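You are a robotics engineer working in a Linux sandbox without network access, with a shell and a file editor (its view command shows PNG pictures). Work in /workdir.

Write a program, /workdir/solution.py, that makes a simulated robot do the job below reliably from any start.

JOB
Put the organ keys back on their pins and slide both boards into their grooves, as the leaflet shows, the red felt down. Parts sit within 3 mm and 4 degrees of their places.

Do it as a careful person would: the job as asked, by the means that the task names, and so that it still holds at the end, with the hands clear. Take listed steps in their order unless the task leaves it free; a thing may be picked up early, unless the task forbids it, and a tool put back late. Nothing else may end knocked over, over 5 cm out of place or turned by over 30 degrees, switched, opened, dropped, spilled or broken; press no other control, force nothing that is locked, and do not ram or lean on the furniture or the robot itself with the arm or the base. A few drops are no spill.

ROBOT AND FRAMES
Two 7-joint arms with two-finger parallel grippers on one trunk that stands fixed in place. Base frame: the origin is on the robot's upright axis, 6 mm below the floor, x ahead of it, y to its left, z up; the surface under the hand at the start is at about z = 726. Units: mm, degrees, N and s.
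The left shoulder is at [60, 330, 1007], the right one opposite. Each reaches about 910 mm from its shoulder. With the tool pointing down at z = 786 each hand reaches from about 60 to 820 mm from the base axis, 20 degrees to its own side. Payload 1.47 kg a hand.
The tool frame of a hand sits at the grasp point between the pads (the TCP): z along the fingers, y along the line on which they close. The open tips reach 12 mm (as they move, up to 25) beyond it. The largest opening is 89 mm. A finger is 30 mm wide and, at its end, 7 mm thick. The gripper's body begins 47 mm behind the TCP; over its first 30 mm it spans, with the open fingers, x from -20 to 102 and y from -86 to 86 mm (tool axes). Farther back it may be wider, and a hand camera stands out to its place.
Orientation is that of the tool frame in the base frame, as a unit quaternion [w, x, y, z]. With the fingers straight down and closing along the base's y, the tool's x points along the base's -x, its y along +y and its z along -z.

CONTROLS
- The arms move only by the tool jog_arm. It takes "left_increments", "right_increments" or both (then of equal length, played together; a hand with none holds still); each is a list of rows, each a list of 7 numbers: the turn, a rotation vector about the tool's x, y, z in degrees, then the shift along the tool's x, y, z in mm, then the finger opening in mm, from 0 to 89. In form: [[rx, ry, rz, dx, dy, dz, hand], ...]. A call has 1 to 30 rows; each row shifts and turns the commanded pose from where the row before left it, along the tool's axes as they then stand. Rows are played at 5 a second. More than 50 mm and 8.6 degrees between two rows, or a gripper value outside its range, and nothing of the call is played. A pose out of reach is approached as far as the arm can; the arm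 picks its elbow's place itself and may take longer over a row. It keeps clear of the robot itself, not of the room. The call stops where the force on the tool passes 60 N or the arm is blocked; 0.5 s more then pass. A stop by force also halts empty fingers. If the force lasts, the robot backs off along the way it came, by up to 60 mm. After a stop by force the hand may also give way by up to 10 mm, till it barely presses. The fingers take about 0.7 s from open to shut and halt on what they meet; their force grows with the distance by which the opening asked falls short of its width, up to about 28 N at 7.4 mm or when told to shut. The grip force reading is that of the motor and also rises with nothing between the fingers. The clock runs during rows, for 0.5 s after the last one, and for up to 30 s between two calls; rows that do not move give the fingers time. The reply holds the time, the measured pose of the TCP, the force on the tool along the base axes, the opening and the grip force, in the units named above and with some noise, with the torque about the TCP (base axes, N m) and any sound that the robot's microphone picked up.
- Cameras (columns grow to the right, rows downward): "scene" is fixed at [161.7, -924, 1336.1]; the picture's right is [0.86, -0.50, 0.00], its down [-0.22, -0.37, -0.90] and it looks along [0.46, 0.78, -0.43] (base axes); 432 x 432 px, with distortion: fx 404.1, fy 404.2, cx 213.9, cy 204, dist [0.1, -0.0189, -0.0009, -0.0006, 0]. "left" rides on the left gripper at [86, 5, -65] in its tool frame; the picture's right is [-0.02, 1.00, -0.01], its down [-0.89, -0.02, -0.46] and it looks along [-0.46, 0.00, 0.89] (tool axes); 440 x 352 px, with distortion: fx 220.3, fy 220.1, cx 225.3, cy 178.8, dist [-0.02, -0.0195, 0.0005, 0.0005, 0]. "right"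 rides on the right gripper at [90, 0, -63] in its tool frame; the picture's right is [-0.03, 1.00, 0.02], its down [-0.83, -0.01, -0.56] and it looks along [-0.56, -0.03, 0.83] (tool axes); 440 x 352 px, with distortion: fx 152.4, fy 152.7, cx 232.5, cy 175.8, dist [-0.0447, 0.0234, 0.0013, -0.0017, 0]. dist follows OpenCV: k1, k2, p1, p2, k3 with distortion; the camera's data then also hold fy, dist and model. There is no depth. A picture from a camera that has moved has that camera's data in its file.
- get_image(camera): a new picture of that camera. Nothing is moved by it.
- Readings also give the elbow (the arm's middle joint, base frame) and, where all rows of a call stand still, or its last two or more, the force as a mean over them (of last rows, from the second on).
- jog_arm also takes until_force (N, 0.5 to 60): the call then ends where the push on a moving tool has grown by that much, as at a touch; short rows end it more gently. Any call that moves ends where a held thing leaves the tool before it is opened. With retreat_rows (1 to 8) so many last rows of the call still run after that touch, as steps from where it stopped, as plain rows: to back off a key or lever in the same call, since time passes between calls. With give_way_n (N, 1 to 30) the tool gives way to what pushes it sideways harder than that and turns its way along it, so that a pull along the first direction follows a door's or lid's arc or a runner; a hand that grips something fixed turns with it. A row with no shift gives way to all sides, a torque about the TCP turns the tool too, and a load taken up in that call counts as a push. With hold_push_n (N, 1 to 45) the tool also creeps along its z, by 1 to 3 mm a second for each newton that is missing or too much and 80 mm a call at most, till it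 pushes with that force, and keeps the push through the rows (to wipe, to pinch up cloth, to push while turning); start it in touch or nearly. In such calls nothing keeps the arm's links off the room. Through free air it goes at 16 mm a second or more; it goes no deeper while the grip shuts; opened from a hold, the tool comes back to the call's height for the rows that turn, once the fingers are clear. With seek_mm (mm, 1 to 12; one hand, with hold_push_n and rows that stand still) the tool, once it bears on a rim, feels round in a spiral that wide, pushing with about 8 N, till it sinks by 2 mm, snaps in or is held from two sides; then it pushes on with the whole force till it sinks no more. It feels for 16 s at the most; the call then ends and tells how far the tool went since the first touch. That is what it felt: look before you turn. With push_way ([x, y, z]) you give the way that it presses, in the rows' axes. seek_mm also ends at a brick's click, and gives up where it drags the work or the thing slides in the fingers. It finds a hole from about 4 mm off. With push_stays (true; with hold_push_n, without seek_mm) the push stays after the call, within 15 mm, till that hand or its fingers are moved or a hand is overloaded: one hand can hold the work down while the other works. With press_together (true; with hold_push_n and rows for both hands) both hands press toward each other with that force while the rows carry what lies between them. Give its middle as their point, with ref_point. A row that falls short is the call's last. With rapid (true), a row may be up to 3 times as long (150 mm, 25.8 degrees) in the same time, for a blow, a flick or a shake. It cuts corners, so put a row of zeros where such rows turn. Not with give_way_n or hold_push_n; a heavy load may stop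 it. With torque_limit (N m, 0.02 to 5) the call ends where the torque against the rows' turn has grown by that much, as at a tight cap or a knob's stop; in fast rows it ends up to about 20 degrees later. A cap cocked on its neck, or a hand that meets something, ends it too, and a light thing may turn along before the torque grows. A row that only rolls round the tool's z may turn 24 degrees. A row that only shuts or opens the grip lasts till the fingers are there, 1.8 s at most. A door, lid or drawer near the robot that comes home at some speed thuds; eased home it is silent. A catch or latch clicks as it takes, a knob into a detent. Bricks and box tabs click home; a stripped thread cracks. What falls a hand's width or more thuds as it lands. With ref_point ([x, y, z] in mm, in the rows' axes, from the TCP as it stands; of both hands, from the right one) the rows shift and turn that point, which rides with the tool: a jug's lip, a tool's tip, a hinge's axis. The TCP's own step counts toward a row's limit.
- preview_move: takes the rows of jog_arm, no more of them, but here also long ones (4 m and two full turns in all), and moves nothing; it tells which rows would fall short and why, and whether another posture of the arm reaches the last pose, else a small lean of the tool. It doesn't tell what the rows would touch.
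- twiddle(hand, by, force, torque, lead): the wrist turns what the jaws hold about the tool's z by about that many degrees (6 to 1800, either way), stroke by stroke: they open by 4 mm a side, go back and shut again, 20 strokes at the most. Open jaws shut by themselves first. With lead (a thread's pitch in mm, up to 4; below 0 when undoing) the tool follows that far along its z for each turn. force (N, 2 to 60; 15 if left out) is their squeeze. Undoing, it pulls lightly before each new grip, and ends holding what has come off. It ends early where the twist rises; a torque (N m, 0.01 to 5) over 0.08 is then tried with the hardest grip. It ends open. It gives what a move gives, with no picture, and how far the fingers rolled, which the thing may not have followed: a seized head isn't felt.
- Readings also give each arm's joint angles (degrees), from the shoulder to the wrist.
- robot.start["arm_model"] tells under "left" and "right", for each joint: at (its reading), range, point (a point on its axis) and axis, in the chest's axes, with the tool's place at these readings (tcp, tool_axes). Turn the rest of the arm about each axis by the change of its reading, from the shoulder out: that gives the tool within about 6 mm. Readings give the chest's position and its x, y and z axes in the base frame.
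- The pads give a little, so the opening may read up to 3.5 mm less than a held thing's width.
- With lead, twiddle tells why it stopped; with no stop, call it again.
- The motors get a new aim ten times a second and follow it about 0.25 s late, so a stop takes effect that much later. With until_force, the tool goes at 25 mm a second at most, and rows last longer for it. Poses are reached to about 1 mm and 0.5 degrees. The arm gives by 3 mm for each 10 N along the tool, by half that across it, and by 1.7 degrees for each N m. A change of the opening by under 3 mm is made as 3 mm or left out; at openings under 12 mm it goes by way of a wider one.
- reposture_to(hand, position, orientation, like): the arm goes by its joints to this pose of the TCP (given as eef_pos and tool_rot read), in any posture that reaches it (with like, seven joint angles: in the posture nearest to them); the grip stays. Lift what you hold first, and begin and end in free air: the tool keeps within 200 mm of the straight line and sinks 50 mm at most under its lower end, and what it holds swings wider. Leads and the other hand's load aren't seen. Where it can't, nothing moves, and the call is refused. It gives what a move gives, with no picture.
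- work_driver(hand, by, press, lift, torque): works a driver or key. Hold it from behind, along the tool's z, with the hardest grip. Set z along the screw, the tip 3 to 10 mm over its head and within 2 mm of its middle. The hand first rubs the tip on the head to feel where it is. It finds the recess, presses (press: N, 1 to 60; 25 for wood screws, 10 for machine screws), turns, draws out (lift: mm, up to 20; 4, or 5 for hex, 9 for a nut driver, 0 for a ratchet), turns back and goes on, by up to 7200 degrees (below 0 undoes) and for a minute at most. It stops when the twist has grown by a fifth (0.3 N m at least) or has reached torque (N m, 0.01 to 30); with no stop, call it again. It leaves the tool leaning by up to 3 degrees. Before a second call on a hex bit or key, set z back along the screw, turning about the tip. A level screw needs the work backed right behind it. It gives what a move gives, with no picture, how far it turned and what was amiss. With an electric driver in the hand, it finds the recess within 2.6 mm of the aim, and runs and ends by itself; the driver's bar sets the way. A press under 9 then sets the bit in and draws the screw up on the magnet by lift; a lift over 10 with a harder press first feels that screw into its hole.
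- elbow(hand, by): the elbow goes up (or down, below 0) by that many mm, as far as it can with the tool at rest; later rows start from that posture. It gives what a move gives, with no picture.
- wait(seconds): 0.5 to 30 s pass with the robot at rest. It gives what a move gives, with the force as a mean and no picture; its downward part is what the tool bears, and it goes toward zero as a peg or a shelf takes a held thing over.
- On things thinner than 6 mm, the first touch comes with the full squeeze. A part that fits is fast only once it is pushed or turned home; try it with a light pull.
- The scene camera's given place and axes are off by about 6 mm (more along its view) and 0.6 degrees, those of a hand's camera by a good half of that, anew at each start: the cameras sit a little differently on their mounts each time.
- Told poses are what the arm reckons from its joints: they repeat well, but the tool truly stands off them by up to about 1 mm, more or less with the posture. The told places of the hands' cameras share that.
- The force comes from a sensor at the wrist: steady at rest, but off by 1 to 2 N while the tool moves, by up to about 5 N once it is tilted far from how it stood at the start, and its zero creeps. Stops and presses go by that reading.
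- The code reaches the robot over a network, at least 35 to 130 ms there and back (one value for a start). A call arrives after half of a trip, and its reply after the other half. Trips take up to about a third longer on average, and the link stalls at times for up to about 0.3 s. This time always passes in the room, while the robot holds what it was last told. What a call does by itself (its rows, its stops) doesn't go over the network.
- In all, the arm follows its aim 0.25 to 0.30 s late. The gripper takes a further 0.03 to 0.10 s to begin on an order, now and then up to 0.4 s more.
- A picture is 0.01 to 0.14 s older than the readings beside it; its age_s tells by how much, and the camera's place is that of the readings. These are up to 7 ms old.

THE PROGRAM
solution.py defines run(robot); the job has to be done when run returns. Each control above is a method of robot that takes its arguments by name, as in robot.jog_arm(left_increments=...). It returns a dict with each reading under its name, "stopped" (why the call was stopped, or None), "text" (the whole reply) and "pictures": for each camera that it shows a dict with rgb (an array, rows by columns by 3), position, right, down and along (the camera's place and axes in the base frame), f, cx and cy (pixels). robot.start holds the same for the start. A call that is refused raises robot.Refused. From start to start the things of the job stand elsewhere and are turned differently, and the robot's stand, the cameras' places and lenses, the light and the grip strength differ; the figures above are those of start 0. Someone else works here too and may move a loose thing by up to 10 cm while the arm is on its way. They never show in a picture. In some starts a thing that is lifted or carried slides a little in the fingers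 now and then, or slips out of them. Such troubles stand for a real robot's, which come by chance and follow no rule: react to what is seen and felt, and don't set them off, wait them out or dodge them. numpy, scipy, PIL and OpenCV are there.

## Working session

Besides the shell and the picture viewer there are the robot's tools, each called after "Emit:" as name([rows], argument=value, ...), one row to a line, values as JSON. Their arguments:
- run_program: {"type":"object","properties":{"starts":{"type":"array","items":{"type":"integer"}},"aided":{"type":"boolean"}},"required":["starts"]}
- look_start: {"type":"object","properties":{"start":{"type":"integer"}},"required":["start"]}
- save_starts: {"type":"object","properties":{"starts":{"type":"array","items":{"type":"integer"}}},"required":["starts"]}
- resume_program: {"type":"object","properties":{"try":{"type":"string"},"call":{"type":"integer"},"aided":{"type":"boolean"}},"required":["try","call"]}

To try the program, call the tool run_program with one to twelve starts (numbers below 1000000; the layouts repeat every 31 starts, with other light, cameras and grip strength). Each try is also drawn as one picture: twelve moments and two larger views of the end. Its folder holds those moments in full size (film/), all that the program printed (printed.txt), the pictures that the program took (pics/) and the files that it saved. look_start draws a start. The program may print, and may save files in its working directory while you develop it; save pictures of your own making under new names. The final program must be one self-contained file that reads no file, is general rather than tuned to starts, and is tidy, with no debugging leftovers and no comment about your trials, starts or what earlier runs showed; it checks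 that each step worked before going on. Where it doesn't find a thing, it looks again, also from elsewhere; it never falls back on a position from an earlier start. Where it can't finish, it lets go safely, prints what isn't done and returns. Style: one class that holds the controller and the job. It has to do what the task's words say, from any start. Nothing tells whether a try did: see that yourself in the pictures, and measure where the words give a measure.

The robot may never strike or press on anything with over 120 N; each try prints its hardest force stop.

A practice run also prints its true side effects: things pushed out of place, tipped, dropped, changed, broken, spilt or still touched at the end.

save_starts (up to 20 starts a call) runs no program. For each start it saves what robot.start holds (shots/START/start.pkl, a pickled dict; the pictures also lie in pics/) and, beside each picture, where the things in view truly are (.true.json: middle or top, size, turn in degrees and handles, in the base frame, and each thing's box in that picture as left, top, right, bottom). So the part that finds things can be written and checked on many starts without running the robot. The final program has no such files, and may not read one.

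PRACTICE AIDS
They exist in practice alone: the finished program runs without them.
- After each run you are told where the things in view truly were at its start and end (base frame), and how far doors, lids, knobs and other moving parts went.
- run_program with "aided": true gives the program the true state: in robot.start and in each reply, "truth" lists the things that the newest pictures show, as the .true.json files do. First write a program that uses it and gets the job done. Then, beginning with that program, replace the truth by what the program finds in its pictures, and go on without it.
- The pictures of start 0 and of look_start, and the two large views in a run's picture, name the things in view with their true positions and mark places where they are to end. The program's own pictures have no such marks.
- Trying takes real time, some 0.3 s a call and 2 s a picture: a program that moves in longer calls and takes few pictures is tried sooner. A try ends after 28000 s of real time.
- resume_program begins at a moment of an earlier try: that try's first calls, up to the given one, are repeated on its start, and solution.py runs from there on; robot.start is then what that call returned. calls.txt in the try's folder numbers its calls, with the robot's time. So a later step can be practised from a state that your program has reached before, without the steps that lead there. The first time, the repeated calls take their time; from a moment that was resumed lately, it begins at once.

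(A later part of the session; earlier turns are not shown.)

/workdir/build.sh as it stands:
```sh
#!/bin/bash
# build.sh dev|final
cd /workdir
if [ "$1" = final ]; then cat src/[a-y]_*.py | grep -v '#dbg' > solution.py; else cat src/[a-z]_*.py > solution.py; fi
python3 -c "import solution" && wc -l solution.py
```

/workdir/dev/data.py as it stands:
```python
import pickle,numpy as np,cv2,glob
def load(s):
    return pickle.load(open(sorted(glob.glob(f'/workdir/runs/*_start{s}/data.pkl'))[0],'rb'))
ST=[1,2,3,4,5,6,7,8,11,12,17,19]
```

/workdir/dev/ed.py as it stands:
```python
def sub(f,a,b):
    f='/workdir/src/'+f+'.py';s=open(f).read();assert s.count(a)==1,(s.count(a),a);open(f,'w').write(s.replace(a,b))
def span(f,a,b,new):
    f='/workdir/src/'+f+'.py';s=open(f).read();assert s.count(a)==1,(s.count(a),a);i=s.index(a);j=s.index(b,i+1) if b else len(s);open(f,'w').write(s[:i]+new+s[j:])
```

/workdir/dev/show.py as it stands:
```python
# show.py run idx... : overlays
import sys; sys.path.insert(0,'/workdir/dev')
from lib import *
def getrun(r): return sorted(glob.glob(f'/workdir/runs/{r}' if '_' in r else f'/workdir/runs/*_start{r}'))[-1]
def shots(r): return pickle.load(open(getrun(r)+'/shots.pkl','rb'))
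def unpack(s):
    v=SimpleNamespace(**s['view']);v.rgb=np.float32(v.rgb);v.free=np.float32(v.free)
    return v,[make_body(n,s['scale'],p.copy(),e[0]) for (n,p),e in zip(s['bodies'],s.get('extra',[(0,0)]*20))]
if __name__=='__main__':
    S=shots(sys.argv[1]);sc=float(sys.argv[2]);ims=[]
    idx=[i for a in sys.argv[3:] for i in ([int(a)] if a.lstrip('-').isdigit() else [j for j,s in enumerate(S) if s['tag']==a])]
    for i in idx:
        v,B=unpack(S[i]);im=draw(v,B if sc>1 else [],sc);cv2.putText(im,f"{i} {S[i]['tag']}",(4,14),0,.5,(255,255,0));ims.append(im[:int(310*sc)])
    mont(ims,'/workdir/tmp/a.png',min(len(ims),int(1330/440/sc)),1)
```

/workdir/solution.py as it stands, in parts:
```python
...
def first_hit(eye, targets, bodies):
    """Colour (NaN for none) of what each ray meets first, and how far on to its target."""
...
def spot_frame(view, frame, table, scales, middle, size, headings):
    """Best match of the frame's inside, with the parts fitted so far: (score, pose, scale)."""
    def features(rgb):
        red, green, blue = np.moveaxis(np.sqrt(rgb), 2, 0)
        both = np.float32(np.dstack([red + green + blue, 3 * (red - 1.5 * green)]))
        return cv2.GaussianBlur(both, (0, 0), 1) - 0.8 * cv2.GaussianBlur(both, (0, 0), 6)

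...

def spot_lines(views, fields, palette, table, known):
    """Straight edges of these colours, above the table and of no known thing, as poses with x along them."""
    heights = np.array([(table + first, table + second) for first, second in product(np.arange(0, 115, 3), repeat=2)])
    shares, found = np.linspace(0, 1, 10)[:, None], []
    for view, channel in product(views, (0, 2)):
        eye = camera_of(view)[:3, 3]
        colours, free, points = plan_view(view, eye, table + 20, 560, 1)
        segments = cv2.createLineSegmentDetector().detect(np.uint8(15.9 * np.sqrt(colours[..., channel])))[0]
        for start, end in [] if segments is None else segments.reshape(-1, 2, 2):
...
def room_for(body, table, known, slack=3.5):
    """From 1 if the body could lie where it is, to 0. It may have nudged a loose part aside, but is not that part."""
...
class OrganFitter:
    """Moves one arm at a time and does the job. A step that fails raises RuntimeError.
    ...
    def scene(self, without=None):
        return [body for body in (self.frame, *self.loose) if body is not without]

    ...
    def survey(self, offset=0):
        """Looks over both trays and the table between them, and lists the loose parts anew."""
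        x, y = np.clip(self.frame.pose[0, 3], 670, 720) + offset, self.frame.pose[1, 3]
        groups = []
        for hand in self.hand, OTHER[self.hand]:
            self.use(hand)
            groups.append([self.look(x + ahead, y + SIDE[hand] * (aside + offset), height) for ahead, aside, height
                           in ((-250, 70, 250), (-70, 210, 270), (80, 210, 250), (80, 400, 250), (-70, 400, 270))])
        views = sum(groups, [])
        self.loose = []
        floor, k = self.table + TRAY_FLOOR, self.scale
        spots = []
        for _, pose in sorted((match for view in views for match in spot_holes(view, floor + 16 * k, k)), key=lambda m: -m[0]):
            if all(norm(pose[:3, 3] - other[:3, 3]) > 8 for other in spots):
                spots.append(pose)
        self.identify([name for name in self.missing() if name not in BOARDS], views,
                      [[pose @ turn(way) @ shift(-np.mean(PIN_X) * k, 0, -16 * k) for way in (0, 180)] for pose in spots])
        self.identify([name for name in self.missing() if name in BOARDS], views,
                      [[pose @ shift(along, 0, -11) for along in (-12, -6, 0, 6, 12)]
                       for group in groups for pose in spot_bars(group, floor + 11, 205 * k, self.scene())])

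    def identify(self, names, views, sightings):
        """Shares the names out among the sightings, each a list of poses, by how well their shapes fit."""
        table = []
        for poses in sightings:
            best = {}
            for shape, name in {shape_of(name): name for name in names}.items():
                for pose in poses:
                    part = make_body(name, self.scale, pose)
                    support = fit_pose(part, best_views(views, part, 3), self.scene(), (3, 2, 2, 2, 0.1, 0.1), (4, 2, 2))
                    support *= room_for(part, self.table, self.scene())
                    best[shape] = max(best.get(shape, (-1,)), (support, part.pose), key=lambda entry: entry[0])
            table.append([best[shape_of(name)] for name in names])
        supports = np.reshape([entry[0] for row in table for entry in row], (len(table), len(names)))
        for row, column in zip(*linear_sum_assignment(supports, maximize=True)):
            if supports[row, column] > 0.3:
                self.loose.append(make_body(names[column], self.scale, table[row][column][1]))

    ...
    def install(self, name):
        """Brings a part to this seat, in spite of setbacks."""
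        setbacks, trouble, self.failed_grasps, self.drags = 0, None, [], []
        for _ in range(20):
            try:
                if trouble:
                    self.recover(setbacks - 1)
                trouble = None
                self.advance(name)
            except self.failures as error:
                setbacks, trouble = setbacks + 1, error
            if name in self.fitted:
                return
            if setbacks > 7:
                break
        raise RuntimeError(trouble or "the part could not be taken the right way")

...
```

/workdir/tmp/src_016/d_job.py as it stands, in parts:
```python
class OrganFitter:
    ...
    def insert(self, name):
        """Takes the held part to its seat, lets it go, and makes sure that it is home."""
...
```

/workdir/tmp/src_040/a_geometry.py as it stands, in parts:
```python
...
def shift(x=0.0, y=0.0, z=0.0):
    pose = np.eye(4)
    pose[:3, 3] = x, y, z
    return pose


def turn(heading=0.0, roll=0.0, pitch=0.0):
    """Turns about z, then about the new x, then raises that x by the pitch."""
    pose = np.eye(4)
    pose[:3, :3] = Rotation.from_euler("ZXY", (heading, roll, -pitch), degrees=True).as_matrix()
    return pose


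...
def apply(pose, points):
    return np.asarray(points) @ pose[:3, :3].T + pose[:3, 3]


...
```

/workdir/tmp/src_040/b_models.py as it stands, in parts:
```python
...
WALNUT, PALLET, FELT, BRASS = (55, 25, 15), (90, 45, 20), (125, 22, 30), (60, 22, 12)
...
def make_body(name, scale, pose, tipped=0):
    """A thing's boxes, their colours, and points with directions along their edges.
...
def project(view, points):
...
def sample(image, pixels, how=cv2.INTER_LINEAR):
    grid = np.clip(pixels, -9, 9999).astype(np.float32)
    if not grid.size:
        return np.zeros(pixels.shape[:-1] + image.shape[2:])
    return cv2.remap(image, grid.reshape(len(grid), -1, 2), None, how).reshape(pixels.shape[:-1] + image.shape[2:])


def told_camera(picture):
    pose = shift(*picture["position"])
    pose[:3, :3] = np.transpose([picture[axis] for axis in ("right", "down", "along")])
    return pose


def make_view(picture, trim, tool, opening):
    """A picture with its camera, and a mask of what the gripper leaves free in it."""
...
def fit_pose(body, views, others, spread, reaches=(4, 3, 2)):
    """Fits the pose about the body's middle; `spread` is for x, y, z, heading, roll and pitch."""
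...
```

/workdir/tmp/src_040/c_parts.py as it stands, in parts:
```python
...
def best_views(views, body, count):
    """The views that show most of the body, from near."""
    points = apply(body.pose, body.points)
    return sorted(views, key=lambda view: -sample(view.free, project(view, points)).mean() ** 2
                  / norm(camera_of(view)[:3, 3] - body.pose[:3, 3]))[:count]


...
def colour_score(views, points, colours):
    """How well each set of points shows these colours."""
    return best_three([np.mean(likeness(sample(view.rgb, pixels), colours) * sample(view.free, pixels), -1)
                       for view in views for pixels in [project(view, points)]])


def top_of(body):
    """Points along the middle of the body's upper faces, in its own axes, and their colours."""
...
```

Emit:
run_program(starts=[125,126,128,130,134,135,136,137,138,141])

```text
start 125: the program ran to its end; ended at 1280 s after 610 calls; force stops 0; side effects: none; picture: runs/041_start125/film.png
truly, at the start (base frame, mm): key frame middle [663.0, -70.0, 755.0], turned -93.0 degrees; white organ key middle [760.0, 317.0, 735.0], turned 80.0 degrees; black organ key middle [699.0, -249.0, 740.0], turned 82.0 degrees; white organ key middle [731.0, 220.0, 735.0], turned 78.0 degrees; black organ key middle [805.0, -373.0, 740.0], turned -10.0 degrees; white organ key middle [653.0, -461.0, 735.0], turned 77.0 degrees; white organ key middle [722.0, 135.0, 735.0], turned 79.0 degrees; black organ key middle [668.0, -333.0, 740.0], turned 87.0 degrees; white organ key middle [783.0, 360.0, 735.0], turned 77.0 degrees; black organ key middle [670.0, -376.0, 740.0], turned 75.0 degrees; white organ key middle [733.0, 169.0, 735.0], turned 80.0 degrees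; black organ key middle [697.0, -283.0, 740.0], turned 89.0 degrees; white organ key middle [742.0, 280.0, 735.0], turned -99.0 degrees; white organ key middle [649.0, -505.0, 735.0], turned -103.0 degrees; low front board middle [678.0, -412.0, 737.0], turned 163.0 degrees; felted stop board middle [904.0, 215.0, 744.0], turned -114.0 degrees
truly, at the end (base frame, mm): key frame middle [663.0, -70.0, 755.0], turned -93.0 degrees; white organ key middle [670.0, -59.0, 757.0], turned -93.0 degrees; black organ key middle [698.0, -2.0, 762.0], turned -92.0 degrees; white organ key middle [672.0, -16.0, 757.0], turned -92.0 degrees; black organ key middle [693.0, -119.0, 762.0], turned -92.0 degrees; white organ key middle [667.0, -125.0, 757.0], turned -93.0 degrees; white organ key middle [674.0, 7.0, 757.0], turned -92.0 degrees; black organ key middle [694.0, -94.0, 762.0], turned -92.0 degrees; white organ key middle [669.0, -82.0, 757.0], turned -93.0 degrees; black organ key middle [697.0, -31.0, 762.0], turned -92.0 degrees; white organ key middle [668.0, -104.0, 757.0], turned -93.0 degrees; black organ key middle [695.0, -68.0, 762.0], turned -93.0 degrees; white organ key middle [671.0, -37.0, 757.0], turned -93.0 degrees; white organ key middle [667.0, -148.0, 757.0], turned -93.0 degrees; low front board middle [548.0, -65.0, 750.0], turned -93.0 degrees; felted stop board middle [696.0, -72.0, 783.0], turned 87.0 degrees
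All keys and both boards are in place.

start 126: the program ran to its end; ended at 1293 s after 615 calls; force stops 0; side effects: none; picture: runs/041_start126/film.png
truly, at the start (base frame, mm): key frame middle [616.0, 8.0, 760.0], turned -84.0 degrees; white organ key middle [634.0, 378.0, 740.0], turned 100.0 degrees; black organ key middle [705.0, -175.0, 745.0], turned 114.0 degrees; white organ key middle [658.0, 263.0, 740.0], turned 109.0 degrees; black organ key middle [883.0, -255.0, 745.0], turned -162.0 degrees; white organ key middle [777.0, -370.0, 740.0], turned 119.0 degrees; white organ key middle [672.0, 183.0, 740.0], turned 101.0 degrees; black organ key middle [731.0, -208.0, 745.0], turned -67.0 degrees; white organ key middle [621.0, 426.0, 740.0], turned -84.0 degrees; black organ key middle [737.0, -282.0, 745.0], turned 110.0 degrees; white organ key middle [662.0, 229.0, 740.0], turned -72.0 degrees; black organ key middle [751.0, -347.0, 745.0], turned 119.0 degrees; white organ key middle [643.0, 329.0, 740.0], turned 100.0 degrees; white organ key middle [792.0, -405.0, 740.0], turned 114.0 degrees; low front board middle [787.0, 321.0, 742.0], turned 98.0 degrees; felted stop board middle [725.0, -244.0, 748.0], turned -153.0 degrees
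truly, at the end (base frame, mm): key frame middle [616.0, 8.0, 760.0], turned -84.0 degrees; white organ key middle [615.0, 87.0, 762.0], turned -84.0 degrees; black organ key middle [647.0, 15.0, 767.0], turned -85.0 degrees; white organ key middle [617.0, 64.0, 762.0], turned -84.0 degrees; black organ key middle [652.0, -35.0, 767.0], turned -85.0 degrees; white organ key middle [628.0, -47.0, 762.0], turned -84.0 degrees; white organ key middle [621.0, 20.0, 762.0], turned -85.0 degrees; black organ key middle [640.0, 82.0, 767.0], turned -85.0 degrees; white organ key middle [623.0, -2.0, 762.0], turned -85.0 degrees; black organ key middle [649.0, -11.0, 767.0], turned -84.0 degrees; white organ key middle [625.0, -24.0, 762.0], turned -85.0 degrees; black organ key middle [644.0, 53.0, 767.0], turned -84.0 degrees; white organ key middle [619.0, 42.0, 762.0], turned -84.0 degrees; white organ key middle [630.0, -69.0, 762.0], turned -84.0 degrees; low front board middle [500.0, -3.0, 754.0], turned -84.0 degrees; felted stop board middle [649.0, 12.0, 789.0], turned -84.0 degrees
All keys and both boards are in place.

start 128: the program ran to its end; ended at 1486 s after 696 calls; force stops 0; side effects: none; picture: runs/041_start128/film.png
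truly, at the start (base frame, mm): key frame middle [677.0, 49.0, 759.0], turned -99.0 degrees; white organ key middle [758.0, 417.0, 738.0], turned 78.0 degrees; black organ key middle [673.0, -146.0, 743.0], turned 89.0 degrees; white organ key middle [748.0, 324.0, 738.0], turned 87.0 degrees; black organ key middle [673.0, -178.0, 743.0], turned 92.0 degrees; white organ key middle [670.0, -354.0, 738.0], turned 96.0 degrees; white organ key middle [707.0, 212.0, 738.0], turned 71.0 degrees; black organ key middle [662.0, -209.0, 743.0], turned 89.0 degrees; white organ key middle [772.0, 463.0, 738.0], turned 85.0 degrees; black organ key middle [666.0, -261.0, 743.0], turned -82.0 degrees; white organ key middle [740.0, 244.0, 738.0], turned 77.0 degrees; black organ key middle [665.0, -304.0, 743.0], turned 92.0 degrees; white organ key middle [767.0, 372.0, 738.0], turned -98.0 degrees; white organ key middle [665.0, -403.0, 738.0], turned 85.0 degrees; low front board middle [803.0, -252.0, 740.0], turned 93.0 degrees; felted stop board middle [915.0, 279.0, 746.0], turned 78.0 degrees
truly, at the end (base frame, mm): key frame middle [593.0, 32.0, 759.0], turned -99.0 degrees; white organ key middle [613.0, 109.0, 761.0], turned -99.0 degrees; black organ key middle [618.0, -21.0, 766.0], turned -100.0 degrees; white organ key middle [610.0, 86.0, 761.0], turned -99.0 degrees; black organ key middle [622.0, 4.0, 766.0], turned -99.0 degrees; white organ key middle [591.0, -25.0, 761.0], turned -100.0 degrees; white organ key middle [601.0, 42.0, 761.0], turned -100.0 degrees; black organ key middle [626.0, 30.0, 766.0], turned -100.0 degrees; white organ key middle [598.0, 20.0, 761.0], turned -100.0 degrees; black organ key middle [637.0, 97.0, 766.0], turned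 -99.0 degrees; white organ key middle [595.0, -3.0, 761.0], turned -100.0 degrees; black organ key middle [632.0, 68.0, 766.0], turned -99.0 degrees; white organ key middle [607.0, 64.0, 761.0], turned -100.0 degrees; white organ key middle [587.0, -48.0, 761.0], turned -99.0 degrees; low front board middle [477.0, 52.0, 753.0], turned -100.0 degrees; felted stop board middle [627.0, 26.0, 788.0], turned 81.0 degrees
All keys and both boards are in place.

start 130: the program ran to its end; ended at 1172 s after 566 calls; force stops 0; side effects: none; picture: runs/041_start130/film.png
truly, at the start (base frame, mm): key frame middle [720.0, -7.0, 756.0], turned -93.0 degrees; white organ key middle [722.0, 363.0, 735.0], turned -94.0 degrees; black organ key middle [782.0, -300.0, 740.0], turned 178.0 degrees; white organ key middle [715.0, 280.0, 735.0], turned 82.0 degrees; black organ key middle [654.0, -224.0, 740.0], turned 78.0 degrees; white organ key middle [634.0, -395.0, 735.0], turned 88.0 degrees; white organ key middle [702.0, 165.0, 735.0], turned 79.0 degrees; black organ key middle [859.0, 282.0, 740.0], turned 173.0 degrees; white organ key middle [736.0, 400.0, 735.0], turned -99.0 degrees; black organ key middle [663.0, -305.0, 740.0], turned 86.0 degrees; white organ key middle [711.0, 211.0, 735.0], turned 75.0 degrees; black organ key middle [648.0, -340.0, 740.0], turned 85.0 degrees; white organ key middle [716.0, 316.0, 735.0], turned 82.0 degrees; white organ key middle [637.0, -443.0, 735.0], turned 87.0 degrees; low front board middle [670.0, -187.0, 737.0], turned -4.0 degrees; felted stop board middle [635.0, -264.0, 743.0], turned -4.0 degrees
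truly, at the end (base frame, mm): key frame middle [720.0, -7.0, 756.0], turned -93.0 degrees; white organ key middle [731.0, 73.0, 758.0], turned -93.0 degrees; black organ key middle [751.0, -32.0, 763.0], turned -93.0 degrees; white organ key middle [731.0, 49.0, 758.0], turned -93.0 degrees; black organ key middle [757.0, 63.0, 763.0], turned -93.0 degrees; white organ key middle [724.0, -64.0, 758.0], turned -93.0 degrees; white organ key middle [728.0, 4.0, 758.0], turned -93.0 degrees; black organ key middle [750.0, -57.0, 763.0], turned -93.0 degrees; white organ key middle [727.0, -19.0, 758.0], turned -93.0 degrees; black organ key middle [755.0, 33.0, 763.0], turned -93.0 degrees; white organ key middle [725.0, -42.0, 758.0], turned -93.0 degrees; black organ key middle [753.0, -5.0, 763.0], turned -93.0 degrees; white organ key middle [730.0, 26.0, 758.0], turned -93.0 degrees; white organ key middle [723.0, -87.0, 758.0], turned -93.0 degrees; low front board middle [602.0, -1.0, 750.0], turned 87.0 degrees; felted stop board middle [755.0, -8.0, 785.0], turned 87.0 degrees
All keys and both boards are in place.

start 134: the program ran to its end; ended at 1374 s after 658 calls; force stops 0; side effects: none; picture: runs/041_start134/film.png
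truly, at the start (base frame, mm): key frame middle [707.0, 23.0, 760.0], turned -89.0 degrees; white organ key middle [627.0, 405.0, 740.0], turned -80.0 degrees; black organ key middle [725.0, -150.0, 745.0], turned 98.0 degrees; white organ key middle [645.0, 314.0, 740.0], turned 97.0 degrees; black organ key middle [878.0, -258.0, 745.0], turned 6.0 degrees; white organ key middle [738.0, -345.0, 740.0], turned 96.0 degrees; white organ key middle [643.0, 220.0, 740.0], turned 95.0 degrees; black organ key middle [764.0, -225.0, 745.0], turned 98.0 degrees; white organ key middle [630.0, 453.0, 740.0], turned -78.0 degrees; black organ key middle [753.0, -262.0, 745.0], turned 96.0 degrees; white organ key middle [645.0, 269.0, 740.0], turned -83.0 degrees; black organ key middle [778.0, 359.0, 745.0], turned -172.0 degrees; white organ key middle [629.0, 363.0, 740.0], turned 97.0 degrees; white organ key middle [743.0, -392.0, 740.0], turned 96.0 degrees; low front board middle [748.0, -306.0, 741.0], turned -178.0 degrees; felted stop board middle [720.0, -183.0, 748.0], turned 9.0 degrees
truly, at the end (base frame, mm): key frame middle [707.0, 23.0, 760.0], turned -89.0 degrees; white organ key middle [713.0, 101.0, 762.0], turned -89.0 degrees; black organ key middle [738.0, 65.0, 767.0], turned -89.0 degrees; white organ key middle [713.0, 79.0, 762.0], turned -89.0 degrees; black organ key middle [740.0, -24.0, 767.0], turned -89.0 degrees; white organ key middle [715.0, -32.0, 762.0], turned -89.0 degrees; white organ key middle [713.0, 34.0, 762.0], turned -88.0 degrees; black organ key middle [740.0, 2.0, 767.0], turned -89.0 degrees; white organ key middle [715.0, 12.0, 762.0], turned -89.0 degrees; black organ key middle [739.0, 27.0, 767.0], turned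 -89.0 degrees; white organ key middle [716.0, -10.0, 762.0], turned -89.0 degrees; black organ key middle [738.0, 94.0, 767.0], turned -89.0 degrees; white organ key middle [713.0, 56.0, 762.0], turned -89.0 degrees; white organ key middle [716.0, -55.0, 762.0], turned -89.0 degrees; low front board middle [592.0, 22.0, 755.0], turned -89.0 degrees; felted stop board middle [741.0, 24.0, 789.0], turned 91.0 degrees
All keys and both boards are in place.

start 135: the program ran to its end; ended at 1373 s after 660 calls; force stops 0; side effects: none; picture: runs/041_start135/film.png
truly, at the start (base frame, mm): key frame middle [640.0, 42.0, 756.0], turned -101.0 degrees; white organ key middle [770.0, 395.0, 734.0], turned 72.0 degrees; black organ key middle [661.0, -132.0, 740.0], turned 95.0 degrees; white organ key middle [736.0, 289.0, 734.0], turned 70.0 degrees; black organ key middle [676.0, -189.0, 740.0], turned -84.0 degrees; white organ key middle [671.0, -340.0, 734.0], turned -85.0 degrees; white organ key middle [700.0, 198.0, 734.0], turned 70.0 degrees; black organ key middle [813.0, -254.0, 740.0], turned -175.0 degrees; white organ key middle [776.0, 434.0, 734.0], turned 71.0 degrees; black organ key middle [679.0, -254.0, 740.0], turned 97.0 degrees; white organ key middle [715.0, 257.0, 734.0], turned 71.0 degrees; black organ key middle [877.0, 254.0, 740.0], turned 156.0 degrees; white organ key middle [756.0, 344.0, 734.0], turned 67.0 degrees; white organ key middle [676.0, -388.0, 734.0], turned -84.0 degrees; low front board middle [684.0, -219.0, 736.0], turned 5.0 degrees; felted stop board middle [680.0, -296.0, 743.0], turned 6.0 degrees
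truly, at the end (base frame, mm): key frame middle [640.0, 43.0, 756.0], turned -101.0 degrees; white organ key middle [648.0, 53.0, 758.0], turned -101.0 degrees; black organ key middle [672.0, 39.0, 764.0], turned -100.0 degrees; white organ key middle [657.0, 98.0, 758.0], turned -100.0 degrees; black organ key middle [685.0, 109.0, 764.0], turned -100.0 degrees; white organ key middle [652.0, 76.0, 758.0], turned -101.0 degrees; white organ key middle [662.0, 121.0, 758.0], turned -100.0 degrees; black organ key middle [667.0, 14.0, 764.0], turned -101.0 degrees; white organ key middle [644.0, 30.0, 758.0], turned -101.0 degrees; black organ key middle [680.0, 79.0, 764.0], turned -100.0 degrees; white organ key middle [640.0, 7.0, 758.0], turned -101.0 degrees; black organ key middle [664.0, -12.0, 764.0], turned -101.0 degrees; white organ key middle [635.0, -15.0, 758.0], turned -101.0 degrees; low front board middle [520.0, 65.0, 750.0], turned 79.0 degrees; felted stop board middle [674.0, 36.0, 786.0], turned 79.0 degrees; black key tray middle [694.0, -266.0, 726.0], turned -85.0 degrees
All keys and both boards are in place.

start 136: the program ran to its end; ended at 1306 s after 607 calls; force stops 0; side effects: none; picture: runs/041_start136/film.png
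truly, at the start (base frame, mm): key frame middle [628.0, 50.0, 750.0], turned -89.0 degrees; white organ key middle [534.0, 309.0, 727.0], turned 180.0 degrees; black organ key middle [601.0, 486.0, 733.0], turned 89.0 degrees; white organ key middle [651.0, 323.0, 727.0], turned 7.0 degrees; black organ key middle [532.0, -289.0, 733.0], turned 177.0 degrees; white organ key middle [714.0, -296.0, 727.0], turned -174.0 degrees; white organ key middle [776.0, 321.0, 727.0], turned -176.0 degrees; black organ key middle [636.0, -130.0, 733.0], turned -101.0 degrees; white organ key middle [498.0, 316.0, 727.0], turned -179.0 degrees; black organ key middle [617.0, -285.0, 733.0], turned 171.0 degrees; white organ key middle [711.0, 321.0, 727.0], turned -179.0 degrees; black organ key middle [661.0, -260.0, 733.0], turned 180.0 degrees; white organ key middle [586.0, 320.0, 727.0], turned -6.0 degrees; white organ key middle [759.0, -296.0, 727.0], turned -180.0 degrees; low front board middle [481.0, -270.0, 729.0], turned 90.0 degrees; felted stop board middle [568.0, -290.0, 736.0], turned 83.0 degrees
truly, at the end (base frame, mm): key frame middle [628.0, 50.0, 750.0], turned -89.0 degrees; white organ key middle [633.0, 138.0, 752.0], turned -89.0 degrees; white organ key middle [633.0, 112.0, 752.0], turned -89.0 degrees; black organ key middle [661.0, 97.0, 758.0], turned -89.0 degrees; white organ key middle [638.0, -12.0, 752.0], turned -88.0 degrees; black organ key middle [661.0, 129.0, 758.0], turned -88.0 degrees; white organ key middle [635.0, 13.0, 752.0], turned -89.0 degrees; white organ key middle [637.0, -37.0, 752.0], turned -89.0 degrees; low front board middle [499.0, 46.0, 744.0], turned -89.0 degrees; felted stop board middle [665.0, 52.0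, 782.0], turned 91.0 degrees; white key tray middle [631.0, 353.0, 718.0], turned 1.0 degrees; black key tray middle [622.0, -262.0, 718.0], turned 0.0 degrees
All keys and both boards are in place.

start 137: the program ran to its end; ended at 1351 s after 650 calls; force stops 0; side effects: none; picture: runs/041_start137/film.png
truly, at the start (base frame, mm): key frame middle [687.0, -31.0, 758.0], turned -84.0 degrees; white organ key middle [628.0, 358.0, 734.0], turned 85.0 degrees; black organ key middle [735.0, -193.0, 740.0], turned 93.0 degrees; white organ key middle [656.0, 251.0, 734.0], turned 94.0 degrees; black organ key middle [739.0, -313.0, 740.0], turned 97.0 degrees; white organ key middle [739.0, -390.0, 734.0], turned 95.0 degrees; white organ key middle [657.0, 160.0, 734.0], turned 82.0 degrees; black organ key middle [741.0, -279.0, 740.0], turned 96.0 degrees; white organ key middle [628.0, 403.0, 734.0], turned 86.0 degrees; black organ key middle [881.0, -305.0, 740.0], turned -173.0 degrees; white organ key middle [655.0, 212.0, 734.0], turned 95.0 degrees; black organ key middle [809.0, 275.0, 740.0], turned -7.0 degrees; white organ key middle [649.0, 300.0, 734.0], turned -79.0 degrees; white organ key middle [746.0, -454.0, 734.0], turned 96.0 degrees; low front board middle [721.0, -225.0, 737.0], turned 6.0 degrees; felted stop board middle [719.0, -351.0, 744.0], turned -174.0 degrees
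truly, at the end (base frame, mm): key frame middle [657.0, -26.0, 758.0], turned -85.0 degrees; white organ key middle [657.0, 61.0, 760.0], turned -85.0 degrees; black organ key middle [692.0, -19.0, 766.0], turned -85.0 degrees; white organ key middle [658.0, 36.0, 760.0], turned -85.0 degrees; black organ key middle [685.0, 54.0, 766.0], turned -85.0 degrees; white organ key middle [670.0, -86.0, 760.0], turned -85.0 degrees; white organ key middle [664.0, -13.0, 760.0], turned -85.0 degrees; black organ key middle [688.0, 23.0, 766.0], turned -85.0 degrees; white organ key middle [665.0, -37.0, 760.0], turned -85.0 degrees; black organ key middle [697.0, -75.0, 766.0], turned -85.0 degrees; white organ key middle [668.0, -62.0, 760.0], turned -85.0 degrees; black organ key middle [693.0, -47.0, 766.0], turned -85.0 degrees; white organ key middle [661.0, 11.0, 760.0], turned -85.0 degrees; white organ key middle [673.0, -111.0, 760.0], turned -85.0 degrees; low front board middle [529.0, -37.0, 751.0], turned 95.0 degrees; felted stop board middle [693.0, -22.0, 789.0], turned -85.0 degrees
All keys and both boards are in place.

start 138: the program ran to its end; ended at 1358 s after 672 calls; force stops 0; side effects: none; picture: runs/041_start138/film.png
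truly, at the start (base frame, mm): key frame middle [614.0, -94.0, 761.0], turned -90.0 degrees; white organ key middle [618.0, 288.0, 741.0], turned 80.0 degrees; black organ key middle [759.0, -402.0, 746.0], turned 169.0 degrees; white organ key middle [600.0, 197.0, 741.0], turned 85.0 degrees; black organ key middle [776.0, 191.0, 746.0], turned -9.0 degrees; white organ key middle [596.0, -472.0, 741.0], turned 91.0 degrees; white organ key middle [597.0, 92.0, 741.0], turned 86.0 degrees; black organ key middle [633.0, -334.0, 746.0], turned 88.0 degrees; white organ key middle [605.0, 362.0, 741.0], turned 86.0 degrees; black organ key middle [611.0, -381.0, 746.0], turned 103.0 degrees; white organ key middle [595.0, 147.0, 741.0], turned 85.0 degrees; black organ key middle [630.0, -428.0, 746.0], turned 91.0 degrees; white organ key middle [618.0, 239.0, 741.0], turned -101.0 degrees; white organ key middle [613.0, -513.0, 741.0], turned 92.0 degrees; low front board middle [615.0, -253.0, 743.0], turned -1.0 degrees; felted stop board middle [647.0, -300.0, 749.0], turned -9.0 degrees
truly, at the end (base frame, mm): key frame middle [615.0, -93.0, 761.0], turned -90.0 degrees; white organ key middle [621.0, -82.0, 763.0], turned -90.0 degrees; black organ key middle [646.0, -24.0, 768.0], turned -90.0 degrees; white organ key middle [621.0, -38.0, 763.0], turned -90.0 degrees; black organ key middle [647.0, -140.0, 768.0], turned -91.0 degrees; white organ key middle [621.0, -149.0, 763.0], turned -90.0 degrees; white organ key middle [621.0, -16.0, 763.0], turned -90.0 degrees; black organ key middle [646.0, -52.0, 768.0], turned -90.0 degrees; white organ key middle [621.0, -104.0, 763.0], turned -90.0 degrees; black organ key middle [647.0, -115.0,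 768.0], turned -90.0 degrees; white organ key middle [621.0, -126.0, 763.0], turned -90.0 degrees; black organ key middle [646.0, -90.0, 768.0], turned -90.0 degrees; white organ key middle [621.0, -60.0, 763.0], turned -90.0 degrees; white organ key middle [622.0, -171.0, 763.0], turned -90.0 degrees; low front board middle [500.0, -93.0, 755.0], turned 90.0 degrees; felted stop board middle [647.0, -93.0, 789.0], turned 90.0 degrees
All keys and both boards are in place.

start 141: the program ran to its end; ended at 1553 s after 692 calls; force stops 0; side effects: none; picture: runs/041_start141/film.png
truly, at the start (base frame, mm): key frame middle [655.0, -140.0, 761.0], turned -103.0 degrees; white organ key middle [730.0, 236.0, 737.0], turned 78.0 degrees; black organ key middle [657.0, -331.0, 743.0], turned 91.0 degrees; white organ key middle [709.0, 140.0, 737.0], turned 75.0 degrees; black organ key middle [639.0, -368.0, 743.0], turned -95.0 degrees; white organ key middle [608.0, -522.0, 737.0], turned 84.0 degrees; white organ key middle [689.0, 45.0, 737.0], turned 78.0 degrees; black organ key middle [766.0, -463.0, 743.0], turned -6.0 degrees; white organ key middle [740.0, 283.0, 737.0], turned 78.0 degrees; black organ key middle [649.0, -435.0, 743.0], turned 82.0 degrees; white organ key middle [698.0, 80.0, 737.0], turned 80.0 degrees; black organ key middle [617.0, -473.0, 743.0], turned 78.0 degrees; white organ key middle [719.0, 188.0, 737.0], turned 78.0 degrees; white organ key middle [612.0, -571.0, 737.0], turned 77.0 degrees; low front board middle [641.0, -400.0, 739.0], turned 174.0 degrees; felted stop board middle [871.0, 138.0, 746.0], turned 83.0 degrees
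truly, at the end (base frame, mm): key frame middle [655.0, -140.0, 761.0], turned -103.0 degrees; white organ key middle [682.0, -56.0, 763.0], turned -103.0 degrees; black organ key middle [700.0, -103.0, 769.0], turned -103.0 degrees; white organ key middle [676.0, -81.0, 763.0], turned -103.0 degrees; black organ key middle [707.0, -71.0, 769.0], turned -103.0 degrees; white organ key middle [672.0, -105.0, 763.0], turned -103.0 degrees; white organ key middle [665.0, -129.0, 763.0], turned -103.0 degrees; black organ key middle [678.0, -200.0, 769.0], turned -103.0 degrees; white organ key middle [659.0, -153.0, 763.0], turned -103.0 degrees; black organ key middle [691.0, -144.0, 769.0], turned -103.0 degrees; white organ key middle [654.0, -177.0, 763.0], turned -104.0 degrees; black organ key middle [685.0, -172.0, 769.0], turned -103.0 degrees; white organ key middle [648.0, -202.0, 763.0], turned -103.0 degrees; white organ key middle [643.0, -227.0, 763.0], turned -103.0 degrees; low front board middle [529.0, -111.0, 754.0], turned -103.0 degrees; felted stop board middle [692.0, -148.0, 793.0], turned 77.0 degrees
All keys and both boards are in place.
```

```bash
cd /workdir; cp solution.py tmp/final_041.py; ls runs/041_start136 runs/041_start136/film; ls runs/041_start136/pics | tail -4; python3 - <<'EOF'
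import glob,cv2,numpy as np
ims=[]
for s in 135,136:
    f=sorted(glob.glob(f'/workdir/runs/041_start{s}/pics/*.png'))[-1]
    im=cv2.resize(cv2.imread(f),None,fx=1.5,fy=1.5);cv2.putText(im,str(s),(4,20),0,.7,(0,255,255),2);ims.append(im)
cv2.imwrite('/workdir/tmp/b.png',np.hstack(ims))
EOF
```

```text
runs/041_start136:
calls.txt
film
film.png
pics
printed.txt
solution.py

runs/041_start136/film:
00_0s.png
01_43s.png
02_90s.png
03_136s.png
04_227s.png
05_318s.png
06_442s.png
07_614s.png
08_846s.png
09_998s.png
10_1170s.png
11_1306s.png
636_right.json
636_right.png
655_right.json
655_right.png
```

View /workdir/tmp/b.png

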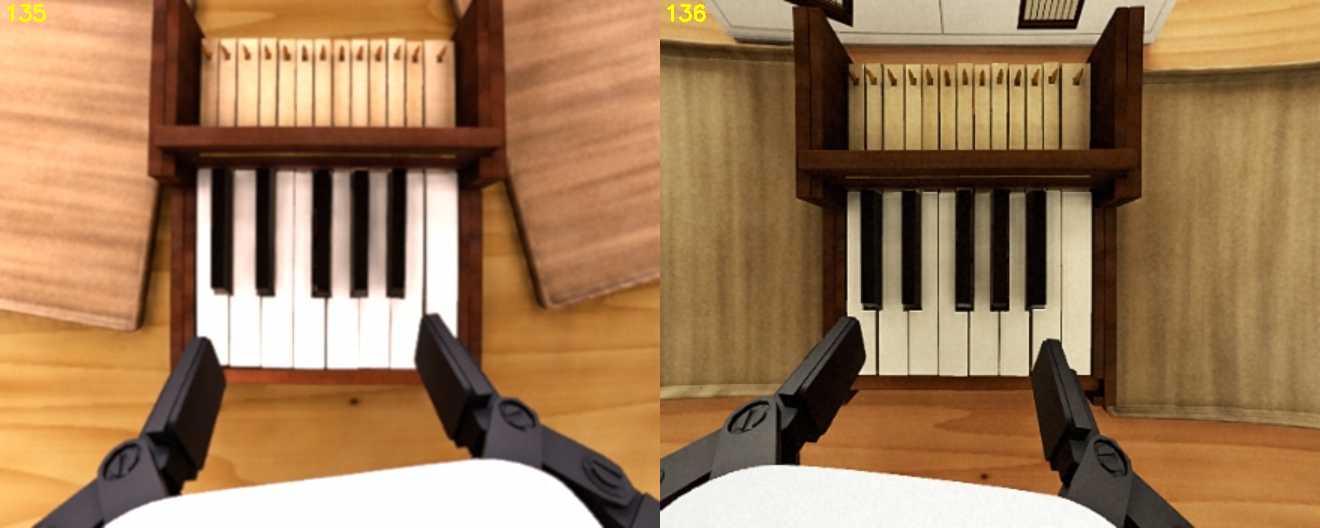

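View /workdir/runs/041_start136/film.png

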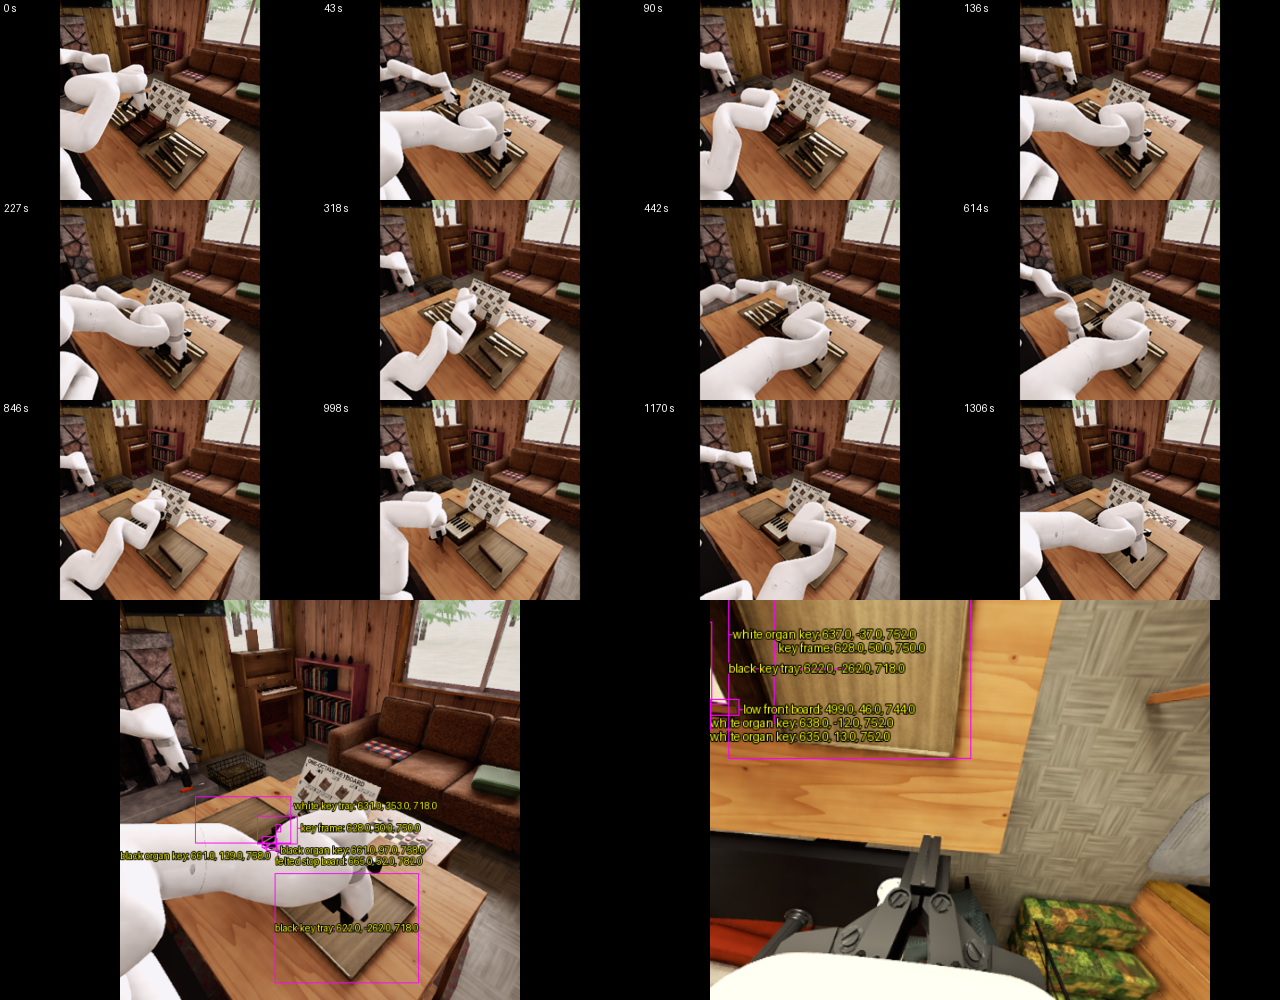

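```bash
cd /workdir && grep -n "^def " dev/lib.py; grep -n "def make_view" -A16 src/b_models.py | cut -c1-150; cat runs/041_start136/pics/655_right.json | tr -d ' \n' | cut -c1-500; echo; ls runs/041_start136/pics/*.png | head -26 | xargs -n1 basename | tr '\n' ' '; awk 'length>128 {print FILENAME":"FNR": "$0}' solution.py
```

```text
6:def draw(view,bodies,sc=2,crop=None,gamma=.6):
16:def setup(s):
21:def truthposes(s,k,T=None):
167:def make_view(picture, trim, tool, opening):
168-    """A picture with its camera, and a mask of what the gripper leaves free in it."""
169-    focal = np.array([picture["f"], picture.get("fy", picture["f"])])
170-    centre = np.array([picture["cx"], picture["cy"]])
171-    view = SimpleNamespace(rgb=np.float32(picture["rgb"]), told=told_camera(picture),
172-                           trim=trim, focal=focal, centre=centre, dist=picture.get("dist", np.zeros(5)),
173-                           widest=1.3 * np.sum((centre / focal) ** 2))
174-    view.free = np.pad(np.ones(np.subtract(view.rgb.shape[:2], 2), np.float32), 1)
175-    half, tip = opening / 2, tip_length(opening)
176-    outlines = [(16, [(half, tip + 1), (half + 9, tip + 1), (half + 19, tip - 42), (half, tip - 42)]),
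177-                (16, [(half, tip - 42), (half + 22, tip - 35), (86, -50), (half, -60)]),
178-                (38, [(0, -47), (48, -47), (48, -70), (0, -70)])]
179-    for (depth, outline), side in product(outlines, (1, -1)):
180-        pixels = project(view, apply(tool, [(x, side * y, z) for x in (-depth, depth) for y, z in outline]))
181-        cv2.fillConvexPoly(view.free, cv2.convexHull(np.int32(pixels)), 0)
182-    view.free = cv2.erode(view.free, np.ones((7, 7)))
183-    return view
{"position":[595.5,49.7,941.2],"right":[0.0229,-0.9998,-0.0008],"down":[-0.9998,-0.0229,-0.0032],"along":[0.0032,0.0008,-1.0],"f":151.6,"cx":208.2,"cy":175.6,"fy":151.8,"dist":[-0.0198,0.0145,-0.0009,-0.0001,0],"model":"radial","age_s":0.081}

000_left.png 000_right.png 000_scene.png 008_left.png 016_left.png 019_left.png 021_left.png 025_left.png 031_right.png 039_right.png 042_right.png 044_right.png 048_right.png 051_right.png 053_right.png 055_right.png 058_right.png 060_right.png 070_left.png 072_left.png 075_left.png 077_left.png 079_left.png 082_left.png 090_left.png 092_left.png solution.py:351:         drawn = first_hit(apply(frame.pose, (0, 0, 1e5)), apply(frame.pose, grid.reshape(-1, 3)), [frame])[0].reshape(grid.shape)
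solution.py:839:             score, frame.pose, scale = spot_frame(views[0], frame, self.table, (0.93, 1, 1.07), (660, 0), 800, range(-45, 46, 3))
```

```bash
cd /workdir && cat > tmp/f3.py <<'EOF'
import sys,json; sys.path.insert(0,'/workdir/dev')
from lib import *
T={125:(904,215,744,-114,.95),126:(725,-244,748,-153,.95),128:(915,279,746,78,.96),130:(635,-264,743,-4,.96),134:(720,-183,748,9,.94),135:(680,-296,743,6,.99),136:(568,-290,736,83,1.05),137:(719,-351,744,-174,1.04),138:(647,-300,749,-9,.94),141:(871,138,746,83,1.06)}
for s,(x,y,z,a,k) in T.items():
    V=[]
    for f in sorted(glob.glob(f'runs/041_start{s}/pics/*.png'))[13:28]:
        p=json.load(open(f[:-3]+'json'));p['rgb']=cv2.imread(f)[...,::-1]
        v=make_view(p,np.eye(4),told_camera(p)@shift(0,900,900),89);v.free[:]=0;v.free[3:205,3:-3]=1;V.append(v)
    b=make_body('stop board',k,shift(x,y,z-18*k)@turn(a));V=best_views(V[:10] if s!=128 else V,b,3)
    sup=fit_pose(b,V,[],(3,2,2,2,.1,.1),(4,2,2));top,col=top_of(b)
    print(s,'support %.2f own %.2f felt %.2f'%(sup,colour_score(V,apply(b.pose,top),col),colour_score(V,apply(b.pose,top),np.array(FELT))),np.median(sample(V[0].rgb,project(V[0],apply(b.pose,top))),0).round())
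EOF
python3 tmp/f3.py
```

```text
125 support 0.21 own 0.13 felt 0.02 [120.  90.  59.]
126 support 0.38 own 0.64 felt 0.10 [70. 43. 30.]
128 support 0.40 own 0.44 felt 0.04 [94. 66. 49.]
130 support 0.27 own 0.69 felt 0.17 [65. 28. 19.]
134 support 0.56 own 0.77 felt 0.11 [79. 41. 21.]
135 support 0.40 own 0.56 felt 0.15 [135.  71.  47.]
136 support 0.45 own 0.73 felt 0.08 [88. 50. 22.]
137 support 0.35 own 0.64 felt 0.16 [69. 29. 16.]
138 support 0.54 own 0.64 felt 0.12 [89. 49. 32.]
141 support 0.34 own 0.19 felt 0.05 [117.  77.  64.]
```

```bash
cd /workdir && cat > tmp/p.py <<'EOF'
import sys; sys.path.insert(0,'dev')
from ed import *
sub('c_parts','def spot_lines(views,','''def felt_up(board, views):
    """Whether the board's upper face looks more like red felt than like its wood."""
    points, colours = top_of(board)
    points = apply(board.pose, points)
    return colour_score(views, points, np.array(FELT)) > colour_score(views, points, colours)


def spot_lines(views,''')
sub('d_job','''                    support = fit_pose(part, best_views(views, part, 3), self.scene(), (3, 2, 2, 2, 0.1, 0.1), (4, 2, 2))
                    support *= room_for(part, self.table, self.scene())
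''','''                    near = best_views(views, part, 3)
                    support = fit_pose(part, near, self.scene(), (3, 2, 2, 2, 0.1, 0.1), (4, 2, 2))
                    support *= room_for(part, self.table, self.scene())
                    if name == "stop board" and felt_up(part, near):
                        support = 0
''')
sub('d_job','"""Looks over both trays and the table between them, and lists the loose parts anew."""','"""Looks over both trays and the table between them, and lists the loose parts that stand upright."""')
sub('d_job','''            score, frame.pose, scale = spot_frame(views[0], frame, self.table, (0.93, 1, 1.07), (660, 0), 800, range(-45, 46, 3))
''','''            score, frame.pose, scale = spot_frame(views[0], frame, self.table, scales=(0.93, 1, 1.07),
                                                  middle=(660, 0), size=800, headings=range(-45, 46, 3))
''')
sub('b_models','''        drawn = first_hit(apply(frame.pose, (0, 0, 1e5)), apply(frame.pose, grid.reshape(-1, 3)), [frame])[0].reshape(grid.shape)
        patterns.append((scale, features(cv2.resize(np.nan_to_num(drawn, nan=30), (85, 71), interpolation=cv2.INTER_AREA))))
''','''        drawn = first_hit(apply(frame.pose, (0, 0, 1e5)), apply(frame.pose, grid.reshape(-1, 3)), [frame])[0]
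        drawn = np.nan_to_num(drawn, nan=30).reshape(grid.shape)
        patterns.append((scale, features(cv2.resize(drawn, (85, 71), interpolation=cv2.INTER_AREA))))
''')
sub('d_job','''                setbacks, trouble = setbacks + 1, error
''','''                print(f"Setback with {name}: {error}.")
                setbacks, trouble = setbacks + 1, error
''')
EOF
python3 tmp/p.py; ./build.sh final; cp solution.py tmp/final_042.py; diff tmp/final_041.py solution.py | grep -c '^[<>]'; python3 - <<'EOF'
import sys; sys.path.insert(0,'/workdir/dev')
from show import *
import solution as F
S=shots('035_start73');L=[s for s in S if s['tag']=='look'];k=L[19]['scale']
job=F.OrganFitter.__new__(F.OrganFitter);job.scale,job.table,job.fitted,job.hand=k,L[19]['table'],[],'right'
job.frame=unpack(L[19])[1][0];V=iter([unpack(s)[0] for s in L[10:20]]);job.use=lambda h:0;job.look=lambda *a:next(V)
job.survey();print([p.name for p in job.loose])
print(F.spot_frame(unpack(L[0])[0],make_body('frame',1,np.eye(4)),720,scales=(.93,1,1.07),middle=(660,0),size=800,headings=range(-45,46,3))[0])
EOF
```

```text
1360 solution.py
23
['C#', 'E', "C'", 'G', 'D#', 'F#', 'B', 'C', 'G#', 'D', 'F', 'A', 'A#', 'stop board', 'front board']
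0.683287501335144
```

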